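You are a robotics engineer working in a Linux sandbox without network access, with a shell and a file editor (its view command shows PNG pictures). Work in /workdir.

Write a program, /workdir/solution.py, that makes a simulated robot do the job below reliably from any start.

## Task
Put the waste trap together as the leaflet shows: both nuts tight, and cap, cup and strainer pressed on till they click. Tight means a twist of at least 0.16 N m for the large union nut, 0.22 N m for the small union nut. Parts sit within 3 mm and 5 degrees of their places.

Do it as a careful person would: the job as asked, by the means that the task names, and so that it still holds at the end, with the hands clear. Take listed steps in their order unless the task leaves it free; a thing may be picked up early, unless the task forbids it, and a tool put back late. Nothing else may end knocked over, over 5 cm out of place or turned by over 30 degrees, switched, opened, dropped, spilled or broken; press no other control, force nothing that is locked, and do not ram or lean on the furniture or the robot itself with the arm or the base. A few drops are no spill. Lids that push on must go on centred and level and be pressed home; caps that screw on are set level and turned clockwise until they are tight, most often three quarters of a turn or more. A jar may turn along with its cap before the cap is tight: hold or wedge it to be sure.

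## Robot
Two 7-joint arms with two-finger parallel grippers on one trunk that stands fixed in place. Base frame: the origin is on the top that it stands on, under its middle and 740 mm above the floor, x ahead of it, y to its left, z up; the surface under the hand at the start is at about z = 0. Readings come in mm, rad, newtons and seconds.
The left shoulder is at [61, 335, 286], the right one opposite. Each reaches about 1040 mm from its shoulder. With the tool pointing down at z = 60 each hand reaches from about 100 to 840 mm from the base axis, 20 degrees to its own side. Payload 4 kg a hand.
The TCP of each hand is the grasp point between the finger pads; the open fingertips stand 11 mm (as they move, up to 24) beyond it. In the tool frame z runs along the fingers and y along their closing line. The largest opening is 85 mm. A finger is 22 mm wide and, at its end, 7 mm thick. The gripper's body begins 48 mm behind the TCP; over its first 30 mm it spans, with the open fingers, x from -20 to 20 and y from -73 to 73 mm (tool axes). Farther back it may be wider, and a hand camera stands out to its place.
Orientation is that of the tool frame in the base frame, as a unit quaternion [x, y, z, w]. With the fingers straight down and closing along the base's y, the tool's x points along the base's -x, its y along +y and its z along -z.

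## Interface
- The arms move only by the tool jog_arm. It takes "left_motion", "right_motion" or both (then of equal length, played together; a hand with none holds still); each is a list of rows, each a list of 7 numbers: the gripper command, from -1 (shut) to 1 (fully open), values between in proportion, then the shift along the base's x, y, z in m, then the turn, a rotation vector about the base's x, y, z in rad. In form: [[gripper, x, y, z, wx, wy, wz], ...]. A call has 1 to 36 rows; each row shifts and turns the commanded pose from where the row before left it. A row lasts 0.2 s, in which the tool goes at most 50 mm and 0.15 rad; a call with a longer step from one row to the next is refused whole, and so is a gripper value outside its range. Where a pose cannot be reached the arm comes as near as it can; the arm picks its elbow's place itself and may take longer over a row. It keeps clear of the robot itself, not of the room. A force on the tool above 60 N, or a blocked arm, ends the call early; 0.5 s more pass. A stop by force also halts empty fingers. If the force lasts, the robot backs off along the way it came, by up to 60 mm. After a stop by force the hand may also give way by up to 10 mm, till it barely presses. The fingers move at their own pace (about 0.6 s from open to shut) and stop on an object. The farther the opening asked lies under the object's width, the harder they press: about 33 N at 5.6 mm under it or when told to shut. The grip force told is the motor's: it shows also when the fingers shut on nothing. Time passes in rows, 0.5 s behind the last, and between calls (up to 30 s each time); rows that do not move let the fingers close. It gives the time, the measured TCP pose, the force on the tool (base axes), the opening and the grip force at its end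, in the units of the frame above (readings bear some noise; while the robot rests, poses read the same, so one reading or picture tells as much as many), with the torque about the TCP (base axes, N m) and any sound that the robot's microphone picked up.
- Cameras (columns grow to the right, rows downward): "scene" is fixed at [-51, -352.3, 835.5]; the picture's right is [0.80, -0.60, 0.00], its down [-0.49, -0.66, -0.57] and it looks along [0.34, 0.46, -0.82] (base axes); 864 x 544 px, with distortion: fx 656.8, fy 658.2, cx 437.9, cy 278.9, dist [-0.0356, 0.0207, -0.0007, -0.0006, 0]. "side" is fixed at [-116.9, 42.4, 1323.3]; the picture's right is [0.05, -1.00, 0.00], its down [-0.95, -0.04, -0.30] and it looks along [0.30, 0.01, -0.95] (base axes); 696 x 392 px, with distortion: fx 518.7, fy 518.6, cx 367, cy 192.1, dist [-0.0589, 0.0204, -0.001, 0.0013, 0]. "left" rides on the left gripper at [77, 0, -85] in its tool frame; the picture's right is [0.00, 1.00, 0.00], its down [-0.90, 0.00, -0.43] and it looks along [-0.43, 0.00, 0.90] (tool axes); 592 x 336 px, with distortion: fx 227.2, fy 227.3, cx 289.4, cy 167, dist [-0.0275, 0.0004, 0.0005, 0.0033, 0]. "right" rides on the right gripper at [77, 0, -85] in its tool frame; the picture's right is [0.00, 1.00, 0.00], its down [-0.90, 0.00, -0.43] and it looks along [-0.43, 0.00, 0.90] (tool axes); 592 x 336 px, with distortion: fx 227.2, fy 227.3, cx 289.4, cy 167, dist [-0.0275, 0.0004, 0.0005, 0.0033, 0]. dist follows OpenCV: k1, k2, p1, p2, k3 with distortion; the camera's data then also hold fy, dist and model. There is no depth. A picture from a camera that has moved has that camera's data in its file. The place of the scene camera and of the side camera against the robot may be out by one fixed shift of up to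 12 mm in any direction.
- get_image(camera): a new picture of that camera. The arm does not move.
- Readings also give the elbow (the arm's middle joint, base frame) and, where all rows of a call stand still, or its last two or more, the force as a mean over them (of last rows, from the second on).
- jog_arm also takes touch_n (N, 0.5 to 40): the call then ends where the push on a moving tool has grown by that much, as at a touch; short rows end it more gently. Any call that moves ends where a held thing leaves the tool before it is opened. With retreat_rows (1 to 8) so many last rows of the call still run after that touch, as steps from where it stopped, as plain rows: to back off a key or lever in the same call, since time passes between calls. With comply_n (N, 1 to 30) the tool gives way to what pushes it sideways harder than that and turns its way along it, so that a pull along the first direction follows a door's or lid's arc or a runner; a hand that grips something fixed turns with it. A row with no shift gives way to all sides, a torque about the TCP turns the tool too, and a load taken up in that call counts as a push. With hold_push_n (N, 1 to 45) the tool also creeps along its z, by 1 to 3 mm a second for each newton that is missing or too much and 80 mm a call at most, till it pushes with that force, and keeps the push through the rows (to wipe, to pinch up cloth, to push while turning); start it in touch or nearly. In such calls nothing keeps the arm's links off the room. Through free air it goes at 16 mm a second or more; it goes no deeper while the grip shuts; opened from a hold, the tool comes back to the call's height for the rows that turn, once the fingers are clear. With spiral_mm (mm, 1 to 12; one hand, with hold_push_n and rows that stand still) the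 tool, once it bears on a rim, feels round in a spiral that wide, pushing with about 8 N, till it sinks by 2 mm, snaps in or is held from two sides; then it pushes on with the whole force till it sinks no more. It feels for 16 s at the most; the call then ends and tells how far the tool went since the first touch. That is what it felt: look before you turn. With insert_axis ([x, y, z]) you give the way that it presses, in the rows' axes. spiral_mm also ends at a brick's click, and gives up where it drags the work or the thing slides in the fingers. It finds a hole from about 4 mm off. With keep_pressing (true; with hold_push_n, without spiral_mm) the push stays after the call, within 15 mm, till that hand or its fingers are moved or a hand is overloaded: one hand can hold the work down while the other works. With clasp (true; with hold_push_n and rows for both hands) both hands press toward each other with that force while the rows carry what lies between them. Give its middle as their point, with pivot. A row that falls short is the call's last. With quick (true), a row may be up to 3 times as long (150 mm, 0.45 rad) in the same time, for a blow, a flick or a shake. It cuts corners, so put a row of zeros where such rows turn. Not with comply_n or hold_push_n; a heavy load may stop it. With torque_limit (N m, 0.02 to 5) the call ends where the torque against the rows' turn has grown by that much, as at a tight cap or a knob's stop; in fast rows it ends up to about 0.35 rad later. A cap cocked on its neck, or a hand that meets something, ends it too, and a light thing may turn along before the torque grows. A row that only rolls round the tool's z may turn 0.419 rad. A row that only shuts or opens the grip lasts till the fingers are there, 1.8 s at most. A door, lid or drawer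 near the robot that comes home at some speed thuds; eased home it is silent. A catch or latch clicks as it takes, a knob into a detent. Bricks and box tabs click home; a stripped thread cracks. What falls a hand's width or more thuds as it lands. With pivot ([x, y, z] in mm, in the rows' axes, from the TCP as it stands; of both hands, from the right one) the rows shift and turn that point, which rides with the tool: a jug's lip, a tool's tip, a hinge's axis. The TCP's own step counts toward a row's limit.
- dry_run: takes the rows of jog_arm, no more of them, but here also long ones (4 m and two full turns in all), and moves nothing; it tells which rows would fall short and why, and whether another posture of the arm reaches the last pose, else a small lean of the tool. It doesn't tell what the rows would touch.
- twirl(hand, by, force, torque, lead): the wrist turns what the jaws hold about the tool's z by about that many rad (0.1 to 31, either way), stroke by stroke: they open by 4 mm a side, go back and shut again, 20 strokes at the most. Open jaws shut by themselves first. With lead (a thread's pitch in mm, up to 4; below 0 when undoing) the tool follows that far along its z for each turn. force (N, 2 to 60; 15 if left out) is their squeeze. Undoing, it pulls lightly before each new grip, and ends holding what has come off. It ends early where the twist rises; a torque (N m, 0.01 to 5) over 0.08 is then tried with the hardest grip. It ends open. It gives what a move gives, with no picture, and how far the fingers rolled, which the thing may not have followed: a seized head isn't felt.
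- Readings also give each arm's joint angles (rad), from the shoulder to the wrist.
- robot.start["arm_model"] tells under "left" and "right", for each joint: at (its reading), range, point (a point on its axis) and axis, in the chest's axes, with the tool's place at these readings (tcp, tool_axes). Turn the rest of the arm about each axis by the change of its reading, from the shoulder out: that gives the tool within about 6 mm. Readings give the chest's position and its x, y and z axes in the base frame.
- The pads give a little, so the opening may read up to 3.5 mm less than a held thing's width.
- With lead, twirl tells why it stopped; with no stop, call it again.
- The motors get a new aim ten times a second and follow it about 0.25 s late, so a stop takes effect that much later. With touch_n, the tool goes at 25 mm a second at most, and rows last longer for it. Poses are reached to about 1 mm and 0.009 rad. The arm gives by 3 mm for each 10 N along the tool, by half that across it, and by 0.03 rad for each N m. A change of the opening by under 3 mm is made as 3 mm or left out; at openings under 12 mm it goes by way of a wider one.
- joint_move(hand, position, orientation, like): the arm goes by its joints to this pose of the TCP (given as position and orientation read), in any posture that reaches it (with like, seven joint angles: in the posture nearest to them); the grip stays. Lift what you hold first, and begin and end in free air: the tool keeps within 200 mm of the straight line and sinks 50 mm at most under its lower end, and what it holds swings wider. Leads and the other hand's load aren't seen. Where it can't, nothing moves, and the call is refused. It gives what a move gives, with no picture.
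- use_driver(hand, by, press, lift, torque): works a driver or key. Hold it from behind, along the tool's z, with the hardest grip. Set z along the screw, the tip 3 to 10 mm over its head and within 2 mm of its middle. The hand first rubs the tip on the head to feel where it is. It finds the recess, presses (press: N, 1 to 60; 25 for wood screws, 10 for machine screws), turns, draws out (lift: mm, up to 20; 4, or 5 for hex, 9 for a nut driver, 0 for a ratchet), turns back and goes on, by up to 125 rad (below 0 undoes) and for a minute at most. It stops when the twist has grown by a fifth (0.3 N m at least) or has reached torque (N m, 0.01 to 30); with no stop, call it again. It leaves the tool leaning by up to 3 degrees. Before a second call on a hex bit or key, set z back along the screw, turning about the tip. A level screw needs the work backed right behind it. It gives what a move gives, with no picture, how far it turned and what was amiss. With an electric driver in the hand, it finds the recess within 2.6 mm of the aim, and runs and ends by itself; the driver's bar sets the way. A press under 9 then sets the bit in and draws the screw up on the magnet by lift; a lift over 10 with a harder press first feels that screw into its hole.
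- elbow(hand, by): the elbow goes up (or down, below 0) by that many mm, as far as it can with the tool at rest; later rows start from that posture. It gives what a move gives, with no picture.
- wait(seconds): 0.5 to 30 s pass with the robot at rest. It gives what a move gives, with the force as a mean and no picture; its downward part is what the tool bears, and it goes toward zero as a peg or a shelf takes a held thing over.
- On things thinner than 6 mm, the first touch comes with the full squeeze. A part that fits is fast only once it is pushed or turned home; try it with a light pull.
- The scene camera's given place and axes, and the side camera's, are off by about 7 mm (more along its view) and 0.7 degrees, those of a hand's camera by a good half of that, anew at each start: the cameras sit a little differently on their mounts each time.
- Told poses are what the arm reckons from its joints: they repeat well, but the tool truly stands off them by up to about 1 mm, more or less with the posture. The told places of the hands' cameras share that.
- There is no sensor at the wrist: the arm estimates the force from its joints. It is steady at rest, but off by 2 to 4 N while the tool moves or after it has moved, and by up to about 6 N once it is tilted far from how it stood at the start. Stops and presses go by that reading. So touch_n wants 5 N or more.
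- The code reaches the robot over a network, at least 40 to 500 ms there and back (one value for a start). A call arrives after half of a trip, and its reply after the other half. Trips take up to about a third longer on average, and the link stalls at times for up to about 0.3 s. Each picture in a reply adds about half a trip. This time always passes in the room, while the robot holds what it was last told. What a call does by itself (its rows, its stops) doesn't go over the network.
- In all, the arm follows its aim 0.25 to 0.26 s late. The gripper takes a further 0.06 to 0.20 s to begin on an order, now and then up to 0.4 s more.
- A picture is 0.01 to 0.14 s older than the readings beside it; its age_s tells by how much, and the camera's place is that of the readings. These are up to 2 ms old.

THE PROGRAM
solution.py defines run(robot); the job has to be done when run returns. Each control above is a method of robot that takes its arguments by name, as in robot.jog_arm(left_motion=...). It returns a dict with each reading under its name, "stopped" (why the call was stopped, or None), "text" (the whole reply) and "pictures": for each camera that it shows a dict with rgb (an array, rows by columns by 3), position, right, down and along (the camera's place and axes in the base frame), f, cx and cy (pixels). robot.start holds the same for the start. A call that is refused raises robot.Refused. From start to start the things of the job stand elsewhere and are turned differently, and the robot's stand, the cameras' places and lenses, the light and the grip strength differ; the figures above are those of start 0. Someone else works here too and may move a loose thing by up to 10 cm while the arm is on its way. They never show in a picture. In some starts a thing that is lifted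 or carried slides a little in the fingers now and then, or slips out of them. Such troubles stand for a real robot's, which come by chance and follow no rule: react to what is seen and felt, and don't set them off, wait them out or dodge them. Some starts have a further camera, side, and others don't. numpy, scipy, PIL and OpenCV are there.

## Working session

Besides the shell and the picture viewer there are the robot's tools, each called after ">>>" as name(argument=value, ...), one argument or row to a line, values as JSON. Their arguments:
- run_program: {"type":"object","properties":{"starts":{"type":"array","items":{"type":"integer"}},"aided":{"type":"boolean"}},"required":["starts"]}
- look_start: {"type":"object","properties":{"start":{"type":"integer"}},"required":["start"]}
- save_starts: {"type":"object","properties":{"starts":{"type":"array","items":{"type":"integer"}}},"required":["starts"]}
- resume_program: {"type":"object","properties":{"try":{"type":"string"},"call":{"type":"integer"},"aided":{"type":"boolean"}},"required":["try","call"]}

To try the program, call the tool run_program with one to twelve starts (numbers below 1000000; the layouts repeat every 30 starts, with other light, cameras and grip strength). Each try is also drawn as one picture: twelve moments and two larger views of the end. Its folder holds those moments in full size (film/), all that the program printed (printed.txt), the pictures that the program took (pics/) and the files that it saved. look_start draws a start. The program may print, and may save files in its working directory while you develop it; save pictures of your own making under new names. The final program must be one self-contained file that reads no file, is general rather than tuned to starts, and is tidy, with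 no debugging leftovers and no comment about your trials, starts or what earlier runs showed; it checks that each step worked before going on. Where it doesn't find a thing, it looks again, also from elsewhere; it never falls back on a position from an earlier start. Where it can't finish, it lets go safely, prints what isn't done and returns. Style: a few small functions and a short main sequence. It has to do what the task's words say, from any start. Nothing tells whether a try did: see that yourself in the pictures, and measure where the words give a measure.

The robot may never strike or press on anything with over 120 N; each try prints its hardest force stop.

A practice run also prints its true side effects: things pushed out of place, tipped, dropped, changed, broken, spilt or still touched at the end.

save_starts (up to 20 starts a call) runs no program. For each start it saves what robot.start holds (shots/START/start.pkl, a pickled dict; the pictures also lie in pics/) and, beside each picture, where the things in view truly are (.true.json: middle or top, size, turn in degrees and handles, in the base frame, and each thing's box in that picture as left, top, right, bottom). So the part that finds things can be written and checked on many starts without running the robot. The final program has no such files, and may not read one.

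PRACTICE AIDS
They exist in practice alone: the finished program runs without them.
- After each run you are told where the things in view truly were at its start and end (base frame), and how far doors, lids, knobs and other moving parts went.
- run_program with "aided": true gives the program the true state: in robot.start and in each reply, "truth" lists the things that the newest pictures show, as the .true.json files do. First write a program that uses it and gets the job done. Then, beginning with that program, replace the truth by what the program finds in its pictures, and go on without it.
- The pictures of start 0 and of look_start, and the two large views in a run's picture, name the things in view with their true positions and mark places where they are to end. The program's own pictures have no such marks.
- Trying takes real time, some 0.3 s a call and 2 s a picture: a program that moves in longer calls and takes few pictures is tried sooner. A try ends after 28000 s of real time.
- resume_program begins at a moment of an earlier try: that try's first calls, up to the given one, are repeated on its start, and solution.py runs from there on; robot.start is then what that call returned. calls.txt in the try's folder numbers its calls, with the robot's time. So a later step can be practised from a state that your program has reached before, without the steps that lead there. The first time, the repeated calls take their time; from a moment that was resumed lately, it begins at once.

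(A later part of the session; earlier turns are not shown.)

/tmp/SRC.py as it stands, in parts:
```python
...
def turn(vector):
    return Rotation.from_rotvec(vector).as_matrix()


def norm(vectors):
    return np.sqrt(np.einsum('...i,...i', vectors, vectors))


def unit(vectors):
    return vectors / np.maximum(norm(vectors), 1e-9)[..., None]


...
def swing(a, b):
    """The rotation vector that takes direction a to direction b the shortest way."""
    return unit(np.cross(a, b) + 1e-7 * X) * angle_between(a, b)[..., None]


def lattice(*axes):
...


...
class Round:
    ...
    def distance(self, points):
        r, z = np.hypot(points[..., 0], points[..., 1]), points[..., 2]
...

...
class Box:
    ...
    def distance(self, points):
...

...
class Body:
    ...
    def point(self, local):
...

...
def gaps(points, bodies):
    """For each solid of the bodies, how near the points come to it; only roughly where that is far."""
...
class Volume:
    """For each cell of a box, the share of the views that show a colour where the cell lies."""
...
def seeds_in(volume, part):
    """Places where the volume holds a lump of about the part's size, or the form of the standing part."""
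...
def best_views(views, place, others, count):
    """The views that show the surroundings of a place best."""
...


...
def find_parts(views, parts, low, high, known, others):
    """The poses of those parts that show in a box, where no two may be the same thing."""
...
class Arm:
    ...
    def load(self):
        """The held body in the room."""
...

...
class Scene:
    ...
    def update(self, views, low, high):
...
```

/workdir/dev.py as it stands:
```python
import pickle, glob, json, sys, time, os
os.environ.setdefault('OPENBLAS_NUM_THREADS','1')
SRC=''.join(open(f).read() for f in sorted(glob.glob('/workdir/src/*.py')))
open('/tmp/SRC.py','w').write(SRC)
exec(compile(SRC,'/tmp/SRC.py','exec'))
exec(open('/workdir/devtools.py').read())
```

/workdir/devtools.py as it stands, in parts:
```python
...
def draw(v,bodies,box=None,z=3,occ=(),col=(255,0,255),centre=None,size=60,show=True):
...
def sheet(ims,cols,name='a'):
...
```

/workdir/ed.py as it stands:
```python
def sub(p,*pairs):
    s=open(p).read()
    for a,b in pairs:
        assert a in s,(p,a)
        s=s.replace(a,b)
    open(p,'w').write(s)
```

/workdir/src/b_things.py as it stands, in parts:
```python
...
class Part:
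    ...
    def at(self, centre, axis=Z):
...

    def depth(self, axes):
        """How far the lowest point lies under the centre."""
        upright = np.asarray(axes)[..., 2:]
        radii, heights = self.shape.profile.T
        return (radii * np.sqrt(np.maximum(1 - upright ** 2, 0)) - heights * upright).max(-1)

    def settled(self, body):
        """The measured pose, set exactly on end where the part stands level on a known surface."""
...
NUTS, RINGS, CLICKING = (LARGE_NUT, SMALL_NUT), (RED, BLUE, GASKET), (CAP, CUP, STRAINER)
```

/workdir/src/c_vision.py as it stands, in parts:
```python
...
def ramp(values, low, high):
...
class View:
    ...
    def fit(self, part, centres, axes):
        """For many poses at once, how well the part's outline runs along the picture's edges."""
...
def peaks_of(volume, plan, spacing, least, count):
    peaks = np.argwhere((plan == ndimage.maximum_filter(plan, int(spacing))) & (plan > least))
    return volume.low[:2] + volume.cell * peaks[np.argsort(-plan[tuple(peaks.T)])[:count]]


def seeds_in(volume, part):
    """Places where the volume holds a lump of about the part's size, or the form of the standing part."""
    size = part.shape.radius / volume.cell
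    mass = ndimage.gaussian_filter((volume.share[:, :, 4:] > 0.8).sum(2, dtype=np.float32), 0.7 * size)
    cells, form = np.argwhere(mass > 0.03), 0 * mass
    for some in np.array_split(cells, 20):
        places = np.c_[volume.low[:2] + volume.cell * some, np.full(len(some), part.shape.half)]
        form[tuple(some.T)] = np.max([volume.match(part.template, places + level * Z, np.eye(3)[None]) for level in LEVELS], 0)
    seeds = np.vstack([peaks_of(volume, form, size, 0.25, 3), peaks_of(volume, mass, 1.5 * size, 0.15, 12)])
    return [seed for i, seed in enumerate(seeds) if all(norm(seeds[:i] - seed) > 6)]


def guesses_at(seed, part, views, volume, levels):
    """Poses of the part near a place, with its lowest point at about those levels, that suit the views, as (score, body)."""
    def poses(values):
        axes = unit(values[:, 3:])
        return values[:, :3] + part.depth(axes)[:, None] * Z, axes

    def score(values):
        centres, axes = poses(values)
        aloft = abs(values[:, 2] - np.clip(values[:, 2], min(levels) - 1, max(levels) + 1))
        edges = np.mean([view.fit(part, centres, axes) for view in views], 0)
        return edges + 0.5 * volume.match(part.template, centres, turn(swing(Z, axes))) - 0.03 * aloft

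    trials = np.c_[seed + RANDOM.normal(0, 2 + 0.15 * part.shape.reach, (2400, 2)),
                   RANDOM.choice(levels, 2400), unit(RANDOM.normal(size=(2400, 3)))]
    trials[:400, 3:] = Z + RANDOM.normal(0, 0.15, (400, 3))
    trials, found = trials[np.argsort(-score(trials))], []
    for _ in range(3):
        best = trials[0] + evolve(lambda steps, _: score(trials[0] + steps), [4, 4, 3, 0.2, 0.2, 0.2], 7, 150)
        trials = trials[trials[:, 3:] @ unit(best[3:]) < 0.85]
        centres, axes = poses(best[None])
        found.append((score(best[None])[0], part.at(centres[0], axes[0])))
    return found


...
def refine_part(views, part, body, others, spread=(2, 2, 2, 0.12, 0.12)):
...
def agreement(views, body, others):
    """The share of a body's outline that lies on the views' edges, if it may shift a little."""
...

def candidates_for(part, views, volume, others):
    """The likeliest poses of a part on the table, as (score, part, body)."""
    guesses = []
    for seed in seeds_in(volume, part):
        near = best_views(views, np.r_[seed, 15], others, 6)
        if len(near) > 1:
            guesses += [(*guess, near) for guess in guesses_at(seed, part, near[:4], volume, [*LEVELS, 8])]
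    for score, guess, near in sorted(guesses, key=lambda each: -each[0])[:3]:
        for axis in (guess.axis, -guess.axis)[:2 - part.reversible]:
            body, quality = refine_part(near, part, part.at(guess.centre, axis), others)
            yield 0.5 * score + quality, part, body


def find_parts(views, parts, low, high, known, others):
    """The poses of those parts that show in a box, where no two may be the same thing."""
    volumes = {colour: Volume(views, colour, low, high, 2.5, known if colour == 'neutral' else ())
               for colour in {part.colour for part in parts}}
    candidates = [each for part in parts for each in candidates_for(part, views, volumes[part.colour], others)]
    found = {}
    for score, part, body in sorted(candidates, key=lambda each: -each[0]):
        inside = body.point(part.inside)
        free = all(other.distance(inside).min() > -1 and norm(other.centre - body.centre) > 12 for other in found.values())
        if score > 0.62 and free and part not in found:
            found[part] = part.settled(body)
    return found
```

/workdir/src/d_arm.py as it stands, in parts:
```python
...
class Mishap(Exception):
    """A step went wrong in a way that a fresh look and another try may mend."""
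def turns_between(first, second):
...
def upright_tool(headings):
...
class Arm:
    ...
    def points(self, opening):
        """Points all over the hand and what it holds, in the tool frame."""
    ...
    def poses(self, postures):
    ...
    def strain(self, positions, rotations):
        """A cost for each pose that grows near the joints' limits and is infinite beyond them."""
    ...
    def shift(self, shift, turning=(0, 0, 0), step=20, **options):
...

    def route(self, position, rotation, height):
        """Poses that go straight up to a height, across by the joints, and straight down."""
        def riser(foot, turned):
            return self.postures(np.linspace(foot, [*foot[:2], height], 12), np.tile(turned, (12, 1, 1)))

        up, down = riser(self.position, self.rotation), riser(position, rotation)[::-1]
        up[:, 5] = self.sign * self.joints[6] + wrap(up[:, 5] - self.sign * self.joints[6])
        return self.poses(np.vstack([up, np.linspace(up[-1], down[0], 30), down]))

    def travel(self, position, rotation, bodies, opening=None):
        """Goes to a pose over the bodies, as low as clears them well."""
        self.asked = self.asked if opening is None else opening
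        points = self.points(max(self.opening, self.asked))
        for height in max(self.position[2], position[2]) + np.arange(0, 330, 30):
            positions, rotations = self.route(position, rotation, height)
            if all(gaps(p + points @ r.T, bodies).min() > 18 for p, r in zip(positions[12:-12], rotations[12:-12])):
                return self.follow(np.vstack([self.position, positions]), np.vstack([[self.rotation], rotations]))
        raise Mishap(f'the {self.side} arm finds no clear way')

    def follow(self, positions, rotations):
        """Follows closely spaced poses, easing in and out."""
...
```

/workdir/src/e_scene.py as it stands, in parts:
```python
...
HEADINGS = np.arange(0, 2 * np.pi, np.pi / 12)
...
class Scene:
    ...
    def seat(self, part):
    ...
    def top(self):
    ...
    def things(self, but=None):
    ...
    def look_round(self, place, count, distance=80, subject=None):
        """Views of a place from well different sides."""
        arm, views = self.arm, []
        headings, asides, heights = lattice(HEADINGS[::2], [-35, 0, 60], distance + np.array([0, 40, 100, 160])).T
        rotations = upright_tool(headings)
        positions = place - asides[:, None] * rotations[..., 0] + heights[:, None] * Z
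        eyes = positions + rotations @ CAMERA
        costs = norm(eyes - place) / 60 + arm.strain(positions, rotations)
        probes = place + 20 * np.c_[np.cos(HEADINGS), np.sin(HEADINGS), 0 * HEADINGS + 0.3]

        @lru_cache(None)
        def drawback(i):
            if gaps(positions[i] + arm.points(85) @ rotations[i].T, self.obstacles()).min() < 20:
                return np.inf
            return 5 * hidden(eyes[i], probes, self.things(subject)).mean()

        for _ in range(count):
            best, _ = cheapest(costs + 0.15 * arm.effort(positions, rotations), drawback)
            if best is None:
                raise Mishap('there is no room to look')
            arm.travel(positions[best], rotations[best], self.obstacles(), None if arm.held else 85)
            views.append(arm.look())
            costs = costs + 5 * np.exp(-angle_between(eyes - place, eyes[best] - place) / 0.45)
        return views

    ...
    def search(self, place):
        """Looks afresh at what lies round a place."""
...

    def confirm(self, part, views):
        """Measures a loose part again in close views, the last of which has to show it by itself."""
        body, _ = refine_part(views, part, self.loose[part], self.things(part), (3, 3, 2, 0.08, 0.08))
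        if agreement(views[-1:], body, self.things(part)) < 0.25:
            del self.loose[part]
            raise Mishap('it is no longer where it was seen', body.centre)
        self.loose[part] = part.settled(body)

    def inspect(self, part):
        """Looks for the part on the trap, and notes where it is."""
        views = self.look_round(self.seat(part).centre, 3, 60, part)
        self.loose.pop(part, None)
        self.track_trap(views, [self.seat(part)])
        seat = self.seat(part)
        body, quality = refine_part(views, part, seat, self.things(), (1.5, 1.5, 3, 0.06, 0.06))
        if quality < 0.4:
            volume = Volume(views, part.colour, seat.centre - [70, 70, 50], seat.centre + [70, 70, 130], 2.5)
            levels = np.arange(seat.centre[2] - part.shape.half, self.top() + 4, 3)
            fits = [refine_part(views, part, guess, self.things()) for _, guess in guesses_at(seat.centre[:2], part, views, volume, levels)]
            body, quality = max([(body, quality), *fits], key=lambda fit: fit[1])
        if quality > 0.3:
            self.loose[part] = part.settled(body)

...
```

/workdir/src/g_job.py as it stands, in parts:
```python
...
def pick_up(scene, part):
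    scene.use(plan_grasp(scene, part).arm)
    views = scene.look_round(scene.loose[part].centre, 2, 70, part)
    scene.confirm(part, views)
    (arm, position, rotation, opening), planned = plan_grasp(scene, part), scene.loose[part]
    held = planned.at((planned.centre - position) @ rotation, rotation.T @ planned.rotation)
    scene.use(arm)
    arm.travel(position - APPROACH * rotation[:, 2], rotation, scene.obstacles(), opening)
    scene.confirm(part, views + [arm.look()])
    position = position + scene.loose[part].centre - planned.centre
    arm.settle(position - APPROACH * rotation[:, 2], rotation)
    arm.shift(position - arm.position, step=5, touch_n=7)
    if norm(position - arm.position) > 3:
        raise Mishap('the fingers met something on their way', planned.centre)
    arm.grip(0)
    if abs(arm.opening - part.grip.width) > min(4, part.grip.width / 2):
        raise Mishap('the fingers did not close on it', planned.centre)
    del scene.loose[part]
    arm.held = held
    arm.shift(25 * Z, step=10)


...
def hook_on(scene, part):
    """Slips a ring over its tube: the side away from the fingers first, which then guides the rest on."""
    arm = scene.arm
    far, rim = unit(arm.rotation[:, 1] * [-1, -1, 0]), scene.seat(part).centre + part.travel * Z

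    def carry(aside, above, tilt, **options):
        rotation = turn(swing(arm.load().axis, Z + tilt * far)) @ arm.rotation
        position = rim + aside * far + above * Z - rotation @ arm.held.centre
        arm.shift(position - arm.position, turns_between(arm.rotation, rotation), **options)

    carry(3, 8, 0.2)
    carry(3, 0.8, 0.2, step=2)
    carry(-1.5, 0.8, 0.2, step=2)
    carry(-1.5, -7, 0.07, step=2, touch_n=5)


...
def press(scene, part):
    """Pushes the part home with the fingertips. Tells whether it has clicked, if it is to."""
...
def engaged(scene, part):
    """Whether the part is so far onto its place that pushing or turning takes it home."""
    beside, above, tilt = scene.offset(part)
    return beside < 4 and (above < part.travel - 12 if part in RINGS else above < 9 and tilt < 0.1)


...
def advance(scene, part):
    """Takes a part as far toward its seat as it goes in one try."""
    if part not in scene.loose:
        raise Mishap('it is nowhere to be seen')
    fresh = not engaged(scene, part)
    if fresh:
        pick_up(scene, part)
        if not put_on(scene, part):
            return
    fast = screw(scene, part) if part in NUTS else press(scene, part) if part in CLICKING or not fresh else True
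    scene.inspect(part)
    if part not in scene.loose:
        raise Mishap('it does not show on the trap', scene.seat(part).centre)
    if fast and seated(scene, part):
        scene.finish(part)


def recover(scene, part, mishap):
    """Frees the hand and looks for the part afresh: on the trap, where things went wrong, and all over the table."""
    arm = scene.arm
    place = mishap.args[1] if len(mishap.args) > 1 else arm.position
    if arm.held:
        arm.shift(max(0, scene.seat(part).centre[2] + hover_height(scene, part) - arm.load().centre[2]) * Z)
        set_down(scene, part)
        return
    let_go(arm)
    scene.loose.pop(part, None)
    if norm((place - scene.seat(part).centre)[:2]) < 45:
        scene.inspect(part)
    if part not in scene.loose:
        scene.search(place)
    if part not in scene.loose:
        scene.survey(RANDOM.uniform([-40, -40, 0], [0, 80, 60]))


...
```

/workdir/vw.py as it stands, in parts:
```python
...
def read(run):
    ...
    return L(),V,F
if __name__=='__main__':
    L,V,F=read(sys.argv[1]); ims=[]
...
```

View /workdir/v/a.png

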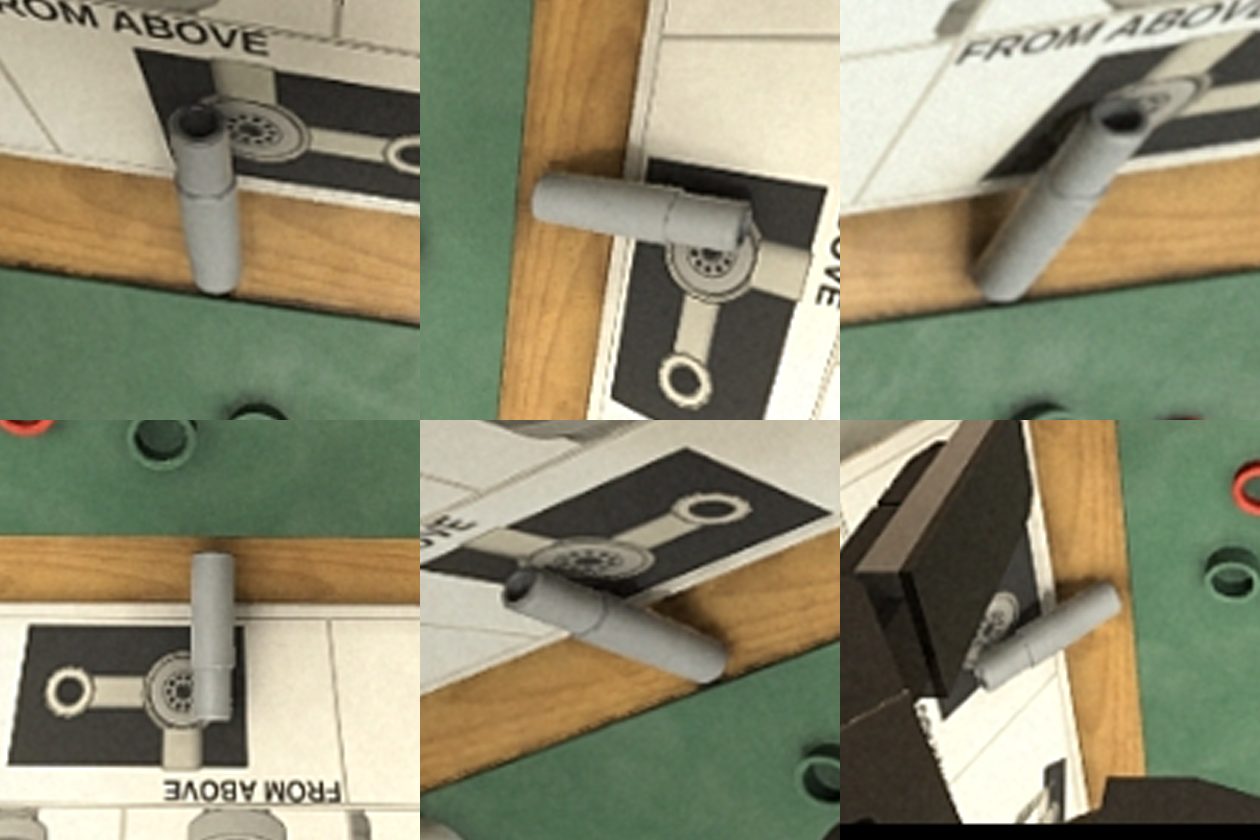

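```bash
cd /workdir; cat > bench.py <<'E'
from vw import *
def survey_of(run):
    L,V,F=read(run); ns=[n for n in V if V[n]['part'] is None]; views=[L[n] for n in ns]
    d=pickle.load(open(f'/workdir/runs/{run}/state_hose.pkl','rb')); tr=TRAP.at(*d['trap']); bo,le=[B.at(*x) for B,x in zip((BOARD,LEAFLET),d['props'])]
    T={}; [T.update(v.truth) for v in views]
    if not T:
        T=json.load(open('/workdir/truth0.json'))[str(int(run.split('start')[1])%30)]
    return views,T,tr,bo,le
if __name__=='__main__':
  _c=candidates_for
  for run in sys.argv[1:]:
    views,T,tr,bo,le=survey_of(run); t=time.time(); C={}
    def candidates_for(part,*a):
        C[part]=list(_c(part,*a)); return C[part]
    find_parts.__globals__['candidates_for']=candidates_for
    F=find_parts(views,PARTS,*TABLE,[tr,le],[tr,bo,le]); out=[]
    for p in PARTS:
        t_=T.get(p.name)
        if not t_: continue
        ok=lambda b: norm(b.centre-t_['centre'])<3.5 and min(abs(tiltof(b)-t_['tilt']),abs(180-tiltof(b)-t_['tilt']) if p.reversible else 99)<8
        good=max([s for s,_,b in C[p] if ok(b)]+[0]); bad=max([s for s,_,b in C[p] if not ok(b)]+[0])
        flag='' if p in F and ok(F[p]) else '!!MISS' if p not in F else f'!!WRONG{(F[p].centre-t_["centre"]).round()} {tiltof(F[p])}/{t_["tilt"]}'
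        out.append(f'{NAME[p]} {good:.2f}/{bad:.2f}{flag}'.replace('0.','.'))
    print(run,round(time.time()-t),' '.join(out),flush=True)
E
(python bench.py 039_start33 039_start47 039_start32 027_start41 > /tmp/b1 &  python bench.py 039_start38 039_start48 039_start60 027_start42 >/tmp/b2; wait); cat /tmp/b1 /tmp/b2
```

```text
039_start33 25 hose .00/.51!!MISS pipe .77/.00 red 1.18/.00 blue 1.06/.00 lnut .00/.71!!WRONG[2. 1. 3.] .6/0 snut .94/.79 cap .90/.74 cup .00/.71!!WRONG[ 2. -1.  4.] 3.0/0 gasket .75/.00 strainer .99/.80
039_start47 25 hose .90/.76 pipe 1.15/.00 red 1.01/.00 blue 1.16/.00 lnut .92/.74 snut .95/.76 cap 1.03/.71 cup .87/.65 gasket 1.09/.00 strainer 1.12/.90
039_start32 25 hose .93/.82 pipe 1.10/.00 red 1.08/.00 blue .00/.00!!MISS lnut .99/.73 snut .91/.66 cap 1.01/.80 cup .83/.67 gasket .98/.00 strainer .96/.79
027_start41 27 hose .69/.65 pipe 1.06/.00 red 1.11/.00 blue 1.08/.00 lnut .93/.69 snut .86/.79 cap 1.04/.84 cup .87/.67 gasket 1.07/.00 strainer 1.04/.81
039_start38 25 hose .98/.82 pipe 1.04/.00 red 1.15/.00 blue 1.22/.00 lnut .94/.69 snut .94/.71 cap 1.04/.85 cup .79/.58 gasket 1.05/.00 strainer 1.07/.84
039_start48 25 hose .87/.76 pipe 1.10/.00 red .95/.00 blue 1.21/.00 lnut .86/.63 snut .91/.74 cap .96/.77 cup .83/.63 gasket 1.05/.00 strainer 1.03/.82
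039_start60 26 hose .90/.81 pipe 1.15/.00 red 1.25/.00 blue 1.06/.00 lnut .92/.68 snut .88/.71 cap 1.04/.84 cup .82/.66 gasket .91/.00 strainer 1.09/.87
027_start42 26 hose .84/.70 pipe 1.09/.00 red 1.06/.00 blue 1.08/.00 lnut .84/.68 snut .87/.79 cap .87/.71 cup .82/.65 gasket .98/.00 strainer 1.06/.83
```

```bash
cd /workdir; python - <<'E'
from ed import sub
sub('bench.py',("    T={}; [T","    for v in views: v.mount=d['mounts'][v.side=='right']\n    T={}; [T"))
E
cat > /tmp/a.py <<'E'
import sys; sys.path.insert(0,'/workdir')
from bench import *
views,T,tr,bo,le=survey_of('039_start32')
vol=Volume(views,'blue',*TABLE,2.5,()); print(seeds_in(vol,BLUE)); c=np.array(T[BLUE.name]['centre']); print(T[BLUE.name])
i=np.rint((c-vol.low)/2.5).astype(int); print(vol.share[i[0]-12:i[0]+12,i[1]-12:i[1]+12].max((0,1))[:16])
near=best_views(views,c,[tr,bo,le],6); ims=[draw(v,[],centre=c,size=50,z=2) for v in near]
views,T,tr,bo,le=survey_of('039_start47'); c=np.array(T[CAP.name]['centre'])
near=best_views(views,c,[tr,bo,le],6); ims+=[draw(v,[],centre=c,size=25,z=4) for v in near]
sheet(ims,6)
E
python /tmp/a.py
```

```text
[]
{'name': 'large sealing ring', 'centre': [477.0, 291.0, 12.0], 'size': [41.0, 41.0, 9.0], 'yaw': 132.0, 'tilt': 23, 'foot_top_z': [-4.0, 27.0]}
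[0.59 0.53 0.52 0.58 0.71 0.84 0.81 0.81 0.75 0.76 0.76 0.76 0.77 0.73 0.65 0.58]
```

View /workdir/v/a.png

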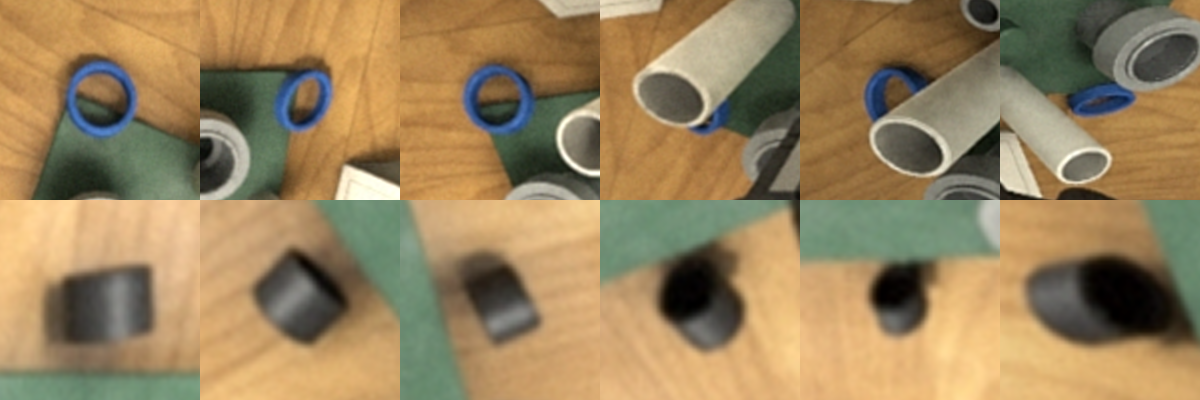

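```bash
cd /workdir; cat > /tmp/e.py <<'E'
import sys; sys.path.insert(0,'/workdir')
from ed import sub
sub('src/c_vision.py',
("plan == ndimage.maximum_filter(plan, int(spacing)))","plan == ndimage.maximum_filter(plan, int(spacing), mode='constant', cval=np.inf))"),
("(volume.share[:, :, 4:] > 0.8).sum(2, dtype=np.float32)","ramp(volume.share[:, :, 4:], 0.7, 0.9).sum(2)"),
('''    trials[:400, 3:] = Z + RANDOM.normal(0, 0.15, (400, 3))
''','''    trials[:400, 3:] = Z + RANDOM.normal(0, 0.15, (400, 3))
    trials[:, :2] += trials[:, 3:5] * RANDOM.uniform(-0.6, 0.6, (2400, 1)) * part.shape.half
'''),
('''def candidates_for(part, views, volume, others):''','''def poses_near(part, place, levels, views, others):
    """Fits of the part, in whatever way it may lie there, to close views of a place, as (body, quality)."""
    volume = Volume(views, part.colour, [*place[:2] - 70, min(levels) - 10], [*place[:2] + 70, max(levels) + 100], 2.5)
    guesses = [guess for _, guess in guesses_at(place[:2], part, views, volume, levels)]
    return [refine_part(views, part, part.at(guess.centre, axis), others) for guess in guesses for axis in part.ways(guess.axis)]


def candidates_for(part, views, volume, others):'''),
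("for axis in (guess.axis, -guess.axis)[:2 - part.reversible]:","for axis in part.ways(guess.axis):"),
('''    """The poses of those parts that show in a box, where no two may be the same thing."""
    volumes = {colour: Volume(views, colour, low, high, 2.5, known if colour == 'neutral' else ())
               for colour in {part.colour for part in parts}}
    candidates = [each for part in parts for each in candidates_for(part, views, volumes[part.colour], others)]
    found = {}
    for score, part, body in sorted(candidates, key=lambda each: -each[0]):
        inside = body.point(part.inside)
        free = all(other.distance(inside).min() > -1 and norm(other.centre - body.centre) > 12 for other in found.values())
        if score > 0.62 and free and part not in found:
            found[part] = part.settled(body)
    return found''','''    """The poses of those parts that show in a box. A second round leaves out of the pictures what the first has found."""
    found = {}
    for least in (0.75, 0.62):
        missing, bodies = [part for part in parts if part not in found], list(found.values())
        volumes = {colour: Volume(views, colour, low, high, 2.5, bodies + known * (colour == 'neutral'))
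                   for colour in {part.colour for part in missing}}
        candidates = [each for part in missing for each in candidates_for(part, views, volumes[part.colour], others + bodies)]
        for score, part, body in sorted(candidates, key=lambda each: -each[0]):
            inside = body.point(part.inside)
            free = all(other.distance(inside).min() > -1 and norm(other.centre - body.centre) > 12 for other in found.values())
            if score > least and free and part not in found:
                found[part] = part.settled(body)
    return found'''))
sub('src/b_things.py',
('''    def depth(self, axes):''','''    def ways(self, axis):
        """The ways round in which it can lie along a line."""
        return [axis] if self.reversible else [axis, -axis]

    def depth(self, axes):'''))
sub('src/d_arm.py',
('''    def route(self, position, rotation, height):
        """Poses that go straight up to a height, across by the joints, and straight down."""''','''    def route(self, position, rotation, height, bulge):
        """Poses that go straight up to a height, across by the joints and bulging away from the trunk, and straight down."""'''),
('''        return self.poses(np.vstack([up, np.linspace(up[-1], down[0], 30), down]))
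''','''        positions, rotations = self.poses(np.vstack([up, np.linspace(up[-1], down[0], 30), down]))
        positions[12:-12, 0] += bulge * np.sqrt(np.linspace(0, 2, 30) * np.linspace(2, 0, 30))
        return positions, rotations
'''),
('''        points = self.points(max(self.opening, self.asked))
        for height in max(self.position[2], position[2]) + np.arange(0, 330, 30):
            positions, rotations = self.route(position, rotation, height)
            if all(gaps(p + points @ r.T, bodies).min() > 18 for p, r in zip(positions[12:-12], rotations[12:-12])):
                return self.follow(np.vstack([self.position, positions]), np.vstack([[self.rotation], rotations]))
        raise Mishap(f'the {self.side} arm finds no clear way')
''','''        points, best, most = self.points(max(self.opening, self.asked)), None, 0
        for bulge, lift in lattice([0, 50, 100], np.arange(0, 330, 30)):
            positions, rotations = self.route(position, rotation, max(self.position[2], position[2]) + lift, bulge)
            room = min(gaps(p + points @ r.T, bodies).min() for p, r in zip(positions[13:-13], rotations[13:-13]))
            if room > most + 2:
                best, most = (np.vstack([self.position, positions]), np.vstack([[self.rotation], rotations])), room
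            if most > 18:
                break
        if best is None:
            raise Mishap(f'the {self.side} arm finds no clear way')
        self.follow(*best)
'''))
sub('src/e_scene.py',
('''        headings, asides, heights = lattice(HEADINGS[::2], [-35, 0, 60], distance + np.array([0, 40, 100, 160])).T
        rotations = upright_tool(headings)
        positions = place - asides[:, None] * rotations[..., 0] + heights[:, None] * Z
''','''        headings, pitches, asides, backs = lattice(HEADINGS[::2], [0, -0.5, 0.6], [-35, 0, 60], distance + np.array([0, 40, 100, 160])).T
        rotations = upright_tool(headings) @ turn(pitches[:, None] * Y)
        positions = place - asides[:, None] * rotations[..., 0] - backs[:, None] * rotations[..., 2]
'''),
("costs = norm(eyes - place) / 60 + arm.strain(positions, rotations)","costs = norm(eyes - place) / 60 + arm.strain(positions, rotations) + 6 * abs(pitches)"),
('''        body, _ = refine_part(views, part, self.loose[part], self.things(part), (3, 3, 2, 0.08, 0.08))
        if agreement(views[-1:], body, self.things(part)) < 0.25:
''','''        others = self.things(part)
        body, quality = refine_part(views, part, self.loose[part], others, (3, 3, 2, 0.08, 0.08))
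        if doubt:
            level = body.centre[2] - part.depth(body.axis)[()]
            fits = poses_near(part, body.centre, level + np.array([-3, 0, 3]), views, others)
            body, _ = max([(body, quality + 0.04), *fits], key=lambda fit: fit[1])
        if agreement(views[-1:], body, others) < 0.25:
'''),
("def confirm(self, part, views):","def confirm(self, part, views, doubt=False):"),
('''            volume = Volume(views, part.colour, seat.centre - [70, 70, 50], seat.centre + [70, 70, 130], 2.5)
            levels = np.arange(seat.centre[2] - part.shape.half, self.top() + 4, 3)
            fits = [refine_part(views, part, guess, self.things()) for _, guess in guesses_at(seat.centre[:2], part, views, volume, levels)]
            body, quality = max([(body, quality), *fits], key=lambda fit: fit[1])
        if quality > 0.3:''','''            levels = np.arange(seat.centre[2] - part.shape.half, self.top() + 4, 3)
            body, quality = max([(body, quality + 0.04), *poses_near(part, seat.centre, levels, views, self.things())],
                                key=lambda fit: fit[1])
        if quality > 0.35:'''))
sub('src/g_job.py',
("    scene.confirm(part, views)\n","    scene.confirm(part, views, doubt=True)\n"),
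('''    far, rim = unit(arm.rotation[:, 1] * [-1, -1, 0]), scene.seat(part).centre + part.travel * Z

    def carry(aside, above, tilt, **options):
        rotation = turn(swing(arm.load().axis, Z + tilt * far)) @ arm.rotation
        position = rim + aside * far + above * Z - rotation @ arm.held.centre
        arm.shift(position - arm.position, turns_between(arm.rotation, rotation), **options)

    carry(3, 8, 0.2)
    carry(3, 0.8, 0.2, step=2)
    carry(-1.5, 0.8, 0.2, step=2)
    carry(-1.5, -7, 0.07, step=2, touch_n=5)
''','''    far, bore = unit(arm.rotation[:, 1] * [-1, -1, 0]), part.shape.profile[0, 0]
    lip = bore * far - part.shape.half * Z
    rim, steep = scene.seat(part).centre + part.travel * Z + lip - 0.5 * far, min(0.35, 5.6 / bore)

    def carry(beyond, above, tilt, **options):
        """Tilts the ring and puts the lower edge of its bore, on the far side, that far from the tube's rim."""
        tilted = turn(tilt * np.cross(Z, far))
        rotation = turn(swing(arm.load().axis, tilted @ Z)) @ arm.rotation
        position = rim + beyond * far + above * Z - tilted @ lip - rotation @ arm.held.centre
        arm.shift(position - arm.position, turns_between(arm.rotation, rotation), step=2, **options)

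    arm.shift((rim[2] + 16 - arm.load().centre[2]) * Z)
    carry(3, 4, steep)
    carry(3, -3.6, steep)
    carry(-1, -3.6, steep)
    carry(-1, -3.6, 0.08)
    carry(-1, -9, 0.03, touch_n=5)
'''),
('''    return beside < 4 and (above < part.travel - 12 if part in RINGS else above < 9 and tilt < 0.1)
''','''    if part in RINGS:
        return part.push and beside < 4 and above + part.shape.profile[0, 0] * np.sin(tilt) < part.travel
    return beside < 4 and above < 9 and tilt < 0.1
'''),
("press(scene, part) if part in CLICKING or not fresh else True","press(scene, part) if part.push and (part.travel or not fresh) else True"),
('''    place = mishap.args[1] if len(mishap.args) > 1 else arm.position
''','''    place = mishap.args[1] if len(mishap.args) > 1 else None
'''),
('''    if norm((place - scene.seat(part).centre)[:2]) < 45:
        scene.inspect(part)
    if part not in scene.loose:
        scene.search(place)
''','''    if place is not None and norm((place - scene.seat(part).centre)[:2]) < 45:
        scene.inspect(part)
    if place is not None and part not in scene.loose:
        scene.search(place)
'''))
E
python /tmp/e.py; sed -i 's/C\[part\]=list(_c(part,\*a)); return C\[part\]/r=list(_c(part,*a)); C[part]=C.get(part,[])+r; return r/' bench.py
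(python bench.py 039_start33 039_start47 039_start32 027_start41 > /tmp/b1 &  python bench.py 039_start38 039_start48 039_start60 027_start42 >/tmp/b2; wait); cat /tmp/b1 /tmp/b2
```

```text
039_start33 27 hose .79/.71 pipe 1.02/.00 red 1.22/.00 blue 1.16/.00 lnut .87/.69 snut .94/.79 cap 1.04/.83 cup .80/.66 gasket .97/.00 strainer 1.03/.82
039_start47 26 hose .90/.77 pipe 1.15/.00 red 1.01/.00 blue 1.16/.00 lnut .93/.74 snut .96/.76 cap 1.03/.73 cup .87/.65 gasket 1.08/.00 strainer 1.12/.89
039_start32 25 hose .93/.81 pipe 1.08/.00 red 1.10/.00 blue 1.06/.00 lnut .99/.74 snut .92/.67 cap 1.01/.81 cup .84/.67 gasket .98/.00 strainer .96/.78
027_start41 26 hose .70/.65 pipe 1.06/.53 red 1.10/.00 blue 1.07/.00 lnut .93/.70 snut .86/.79 cap 1.04/.84 cup .87/.67 gasket 1.07/.00 strainer 1.04/.81
039_start38 27 hose .98/.82 pipe 1.04/.00 red 1.15/.00 blue 1.20/.00 lnut .94/.69 snut .94/.71 cap 1.04/.85 cup .79/.56 gasket 1.05/.00 strainer 1.07/.85
039_start48 24 hose .87/.76 pipe 1.10/.00 red .95/.00 blue 1.21/.00 lnut .86/.62 snut .92/.74 cap .95/.77 cup .83/.63 gasket 1.04/.00 strainer 1.03/.81
039_start60 22 hose .90/.81 pipe 1.15/.00 red 1.25/.00 blue 1.08/.00 lnut .92/.71 snut .88/.70 cap 1.04/.84 cup .81/.66 gasket .91/.00 strainer 1.09/.87
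027_start42 23 hose .84/.70 pipe 1.09/.00 red 1.07/.00 blue 1.08/.00 lnut .85/.65 snut .86/.78 cap .87/.71 cup .82/.65 gasket .98/.00 strainer 1.06/.83
```

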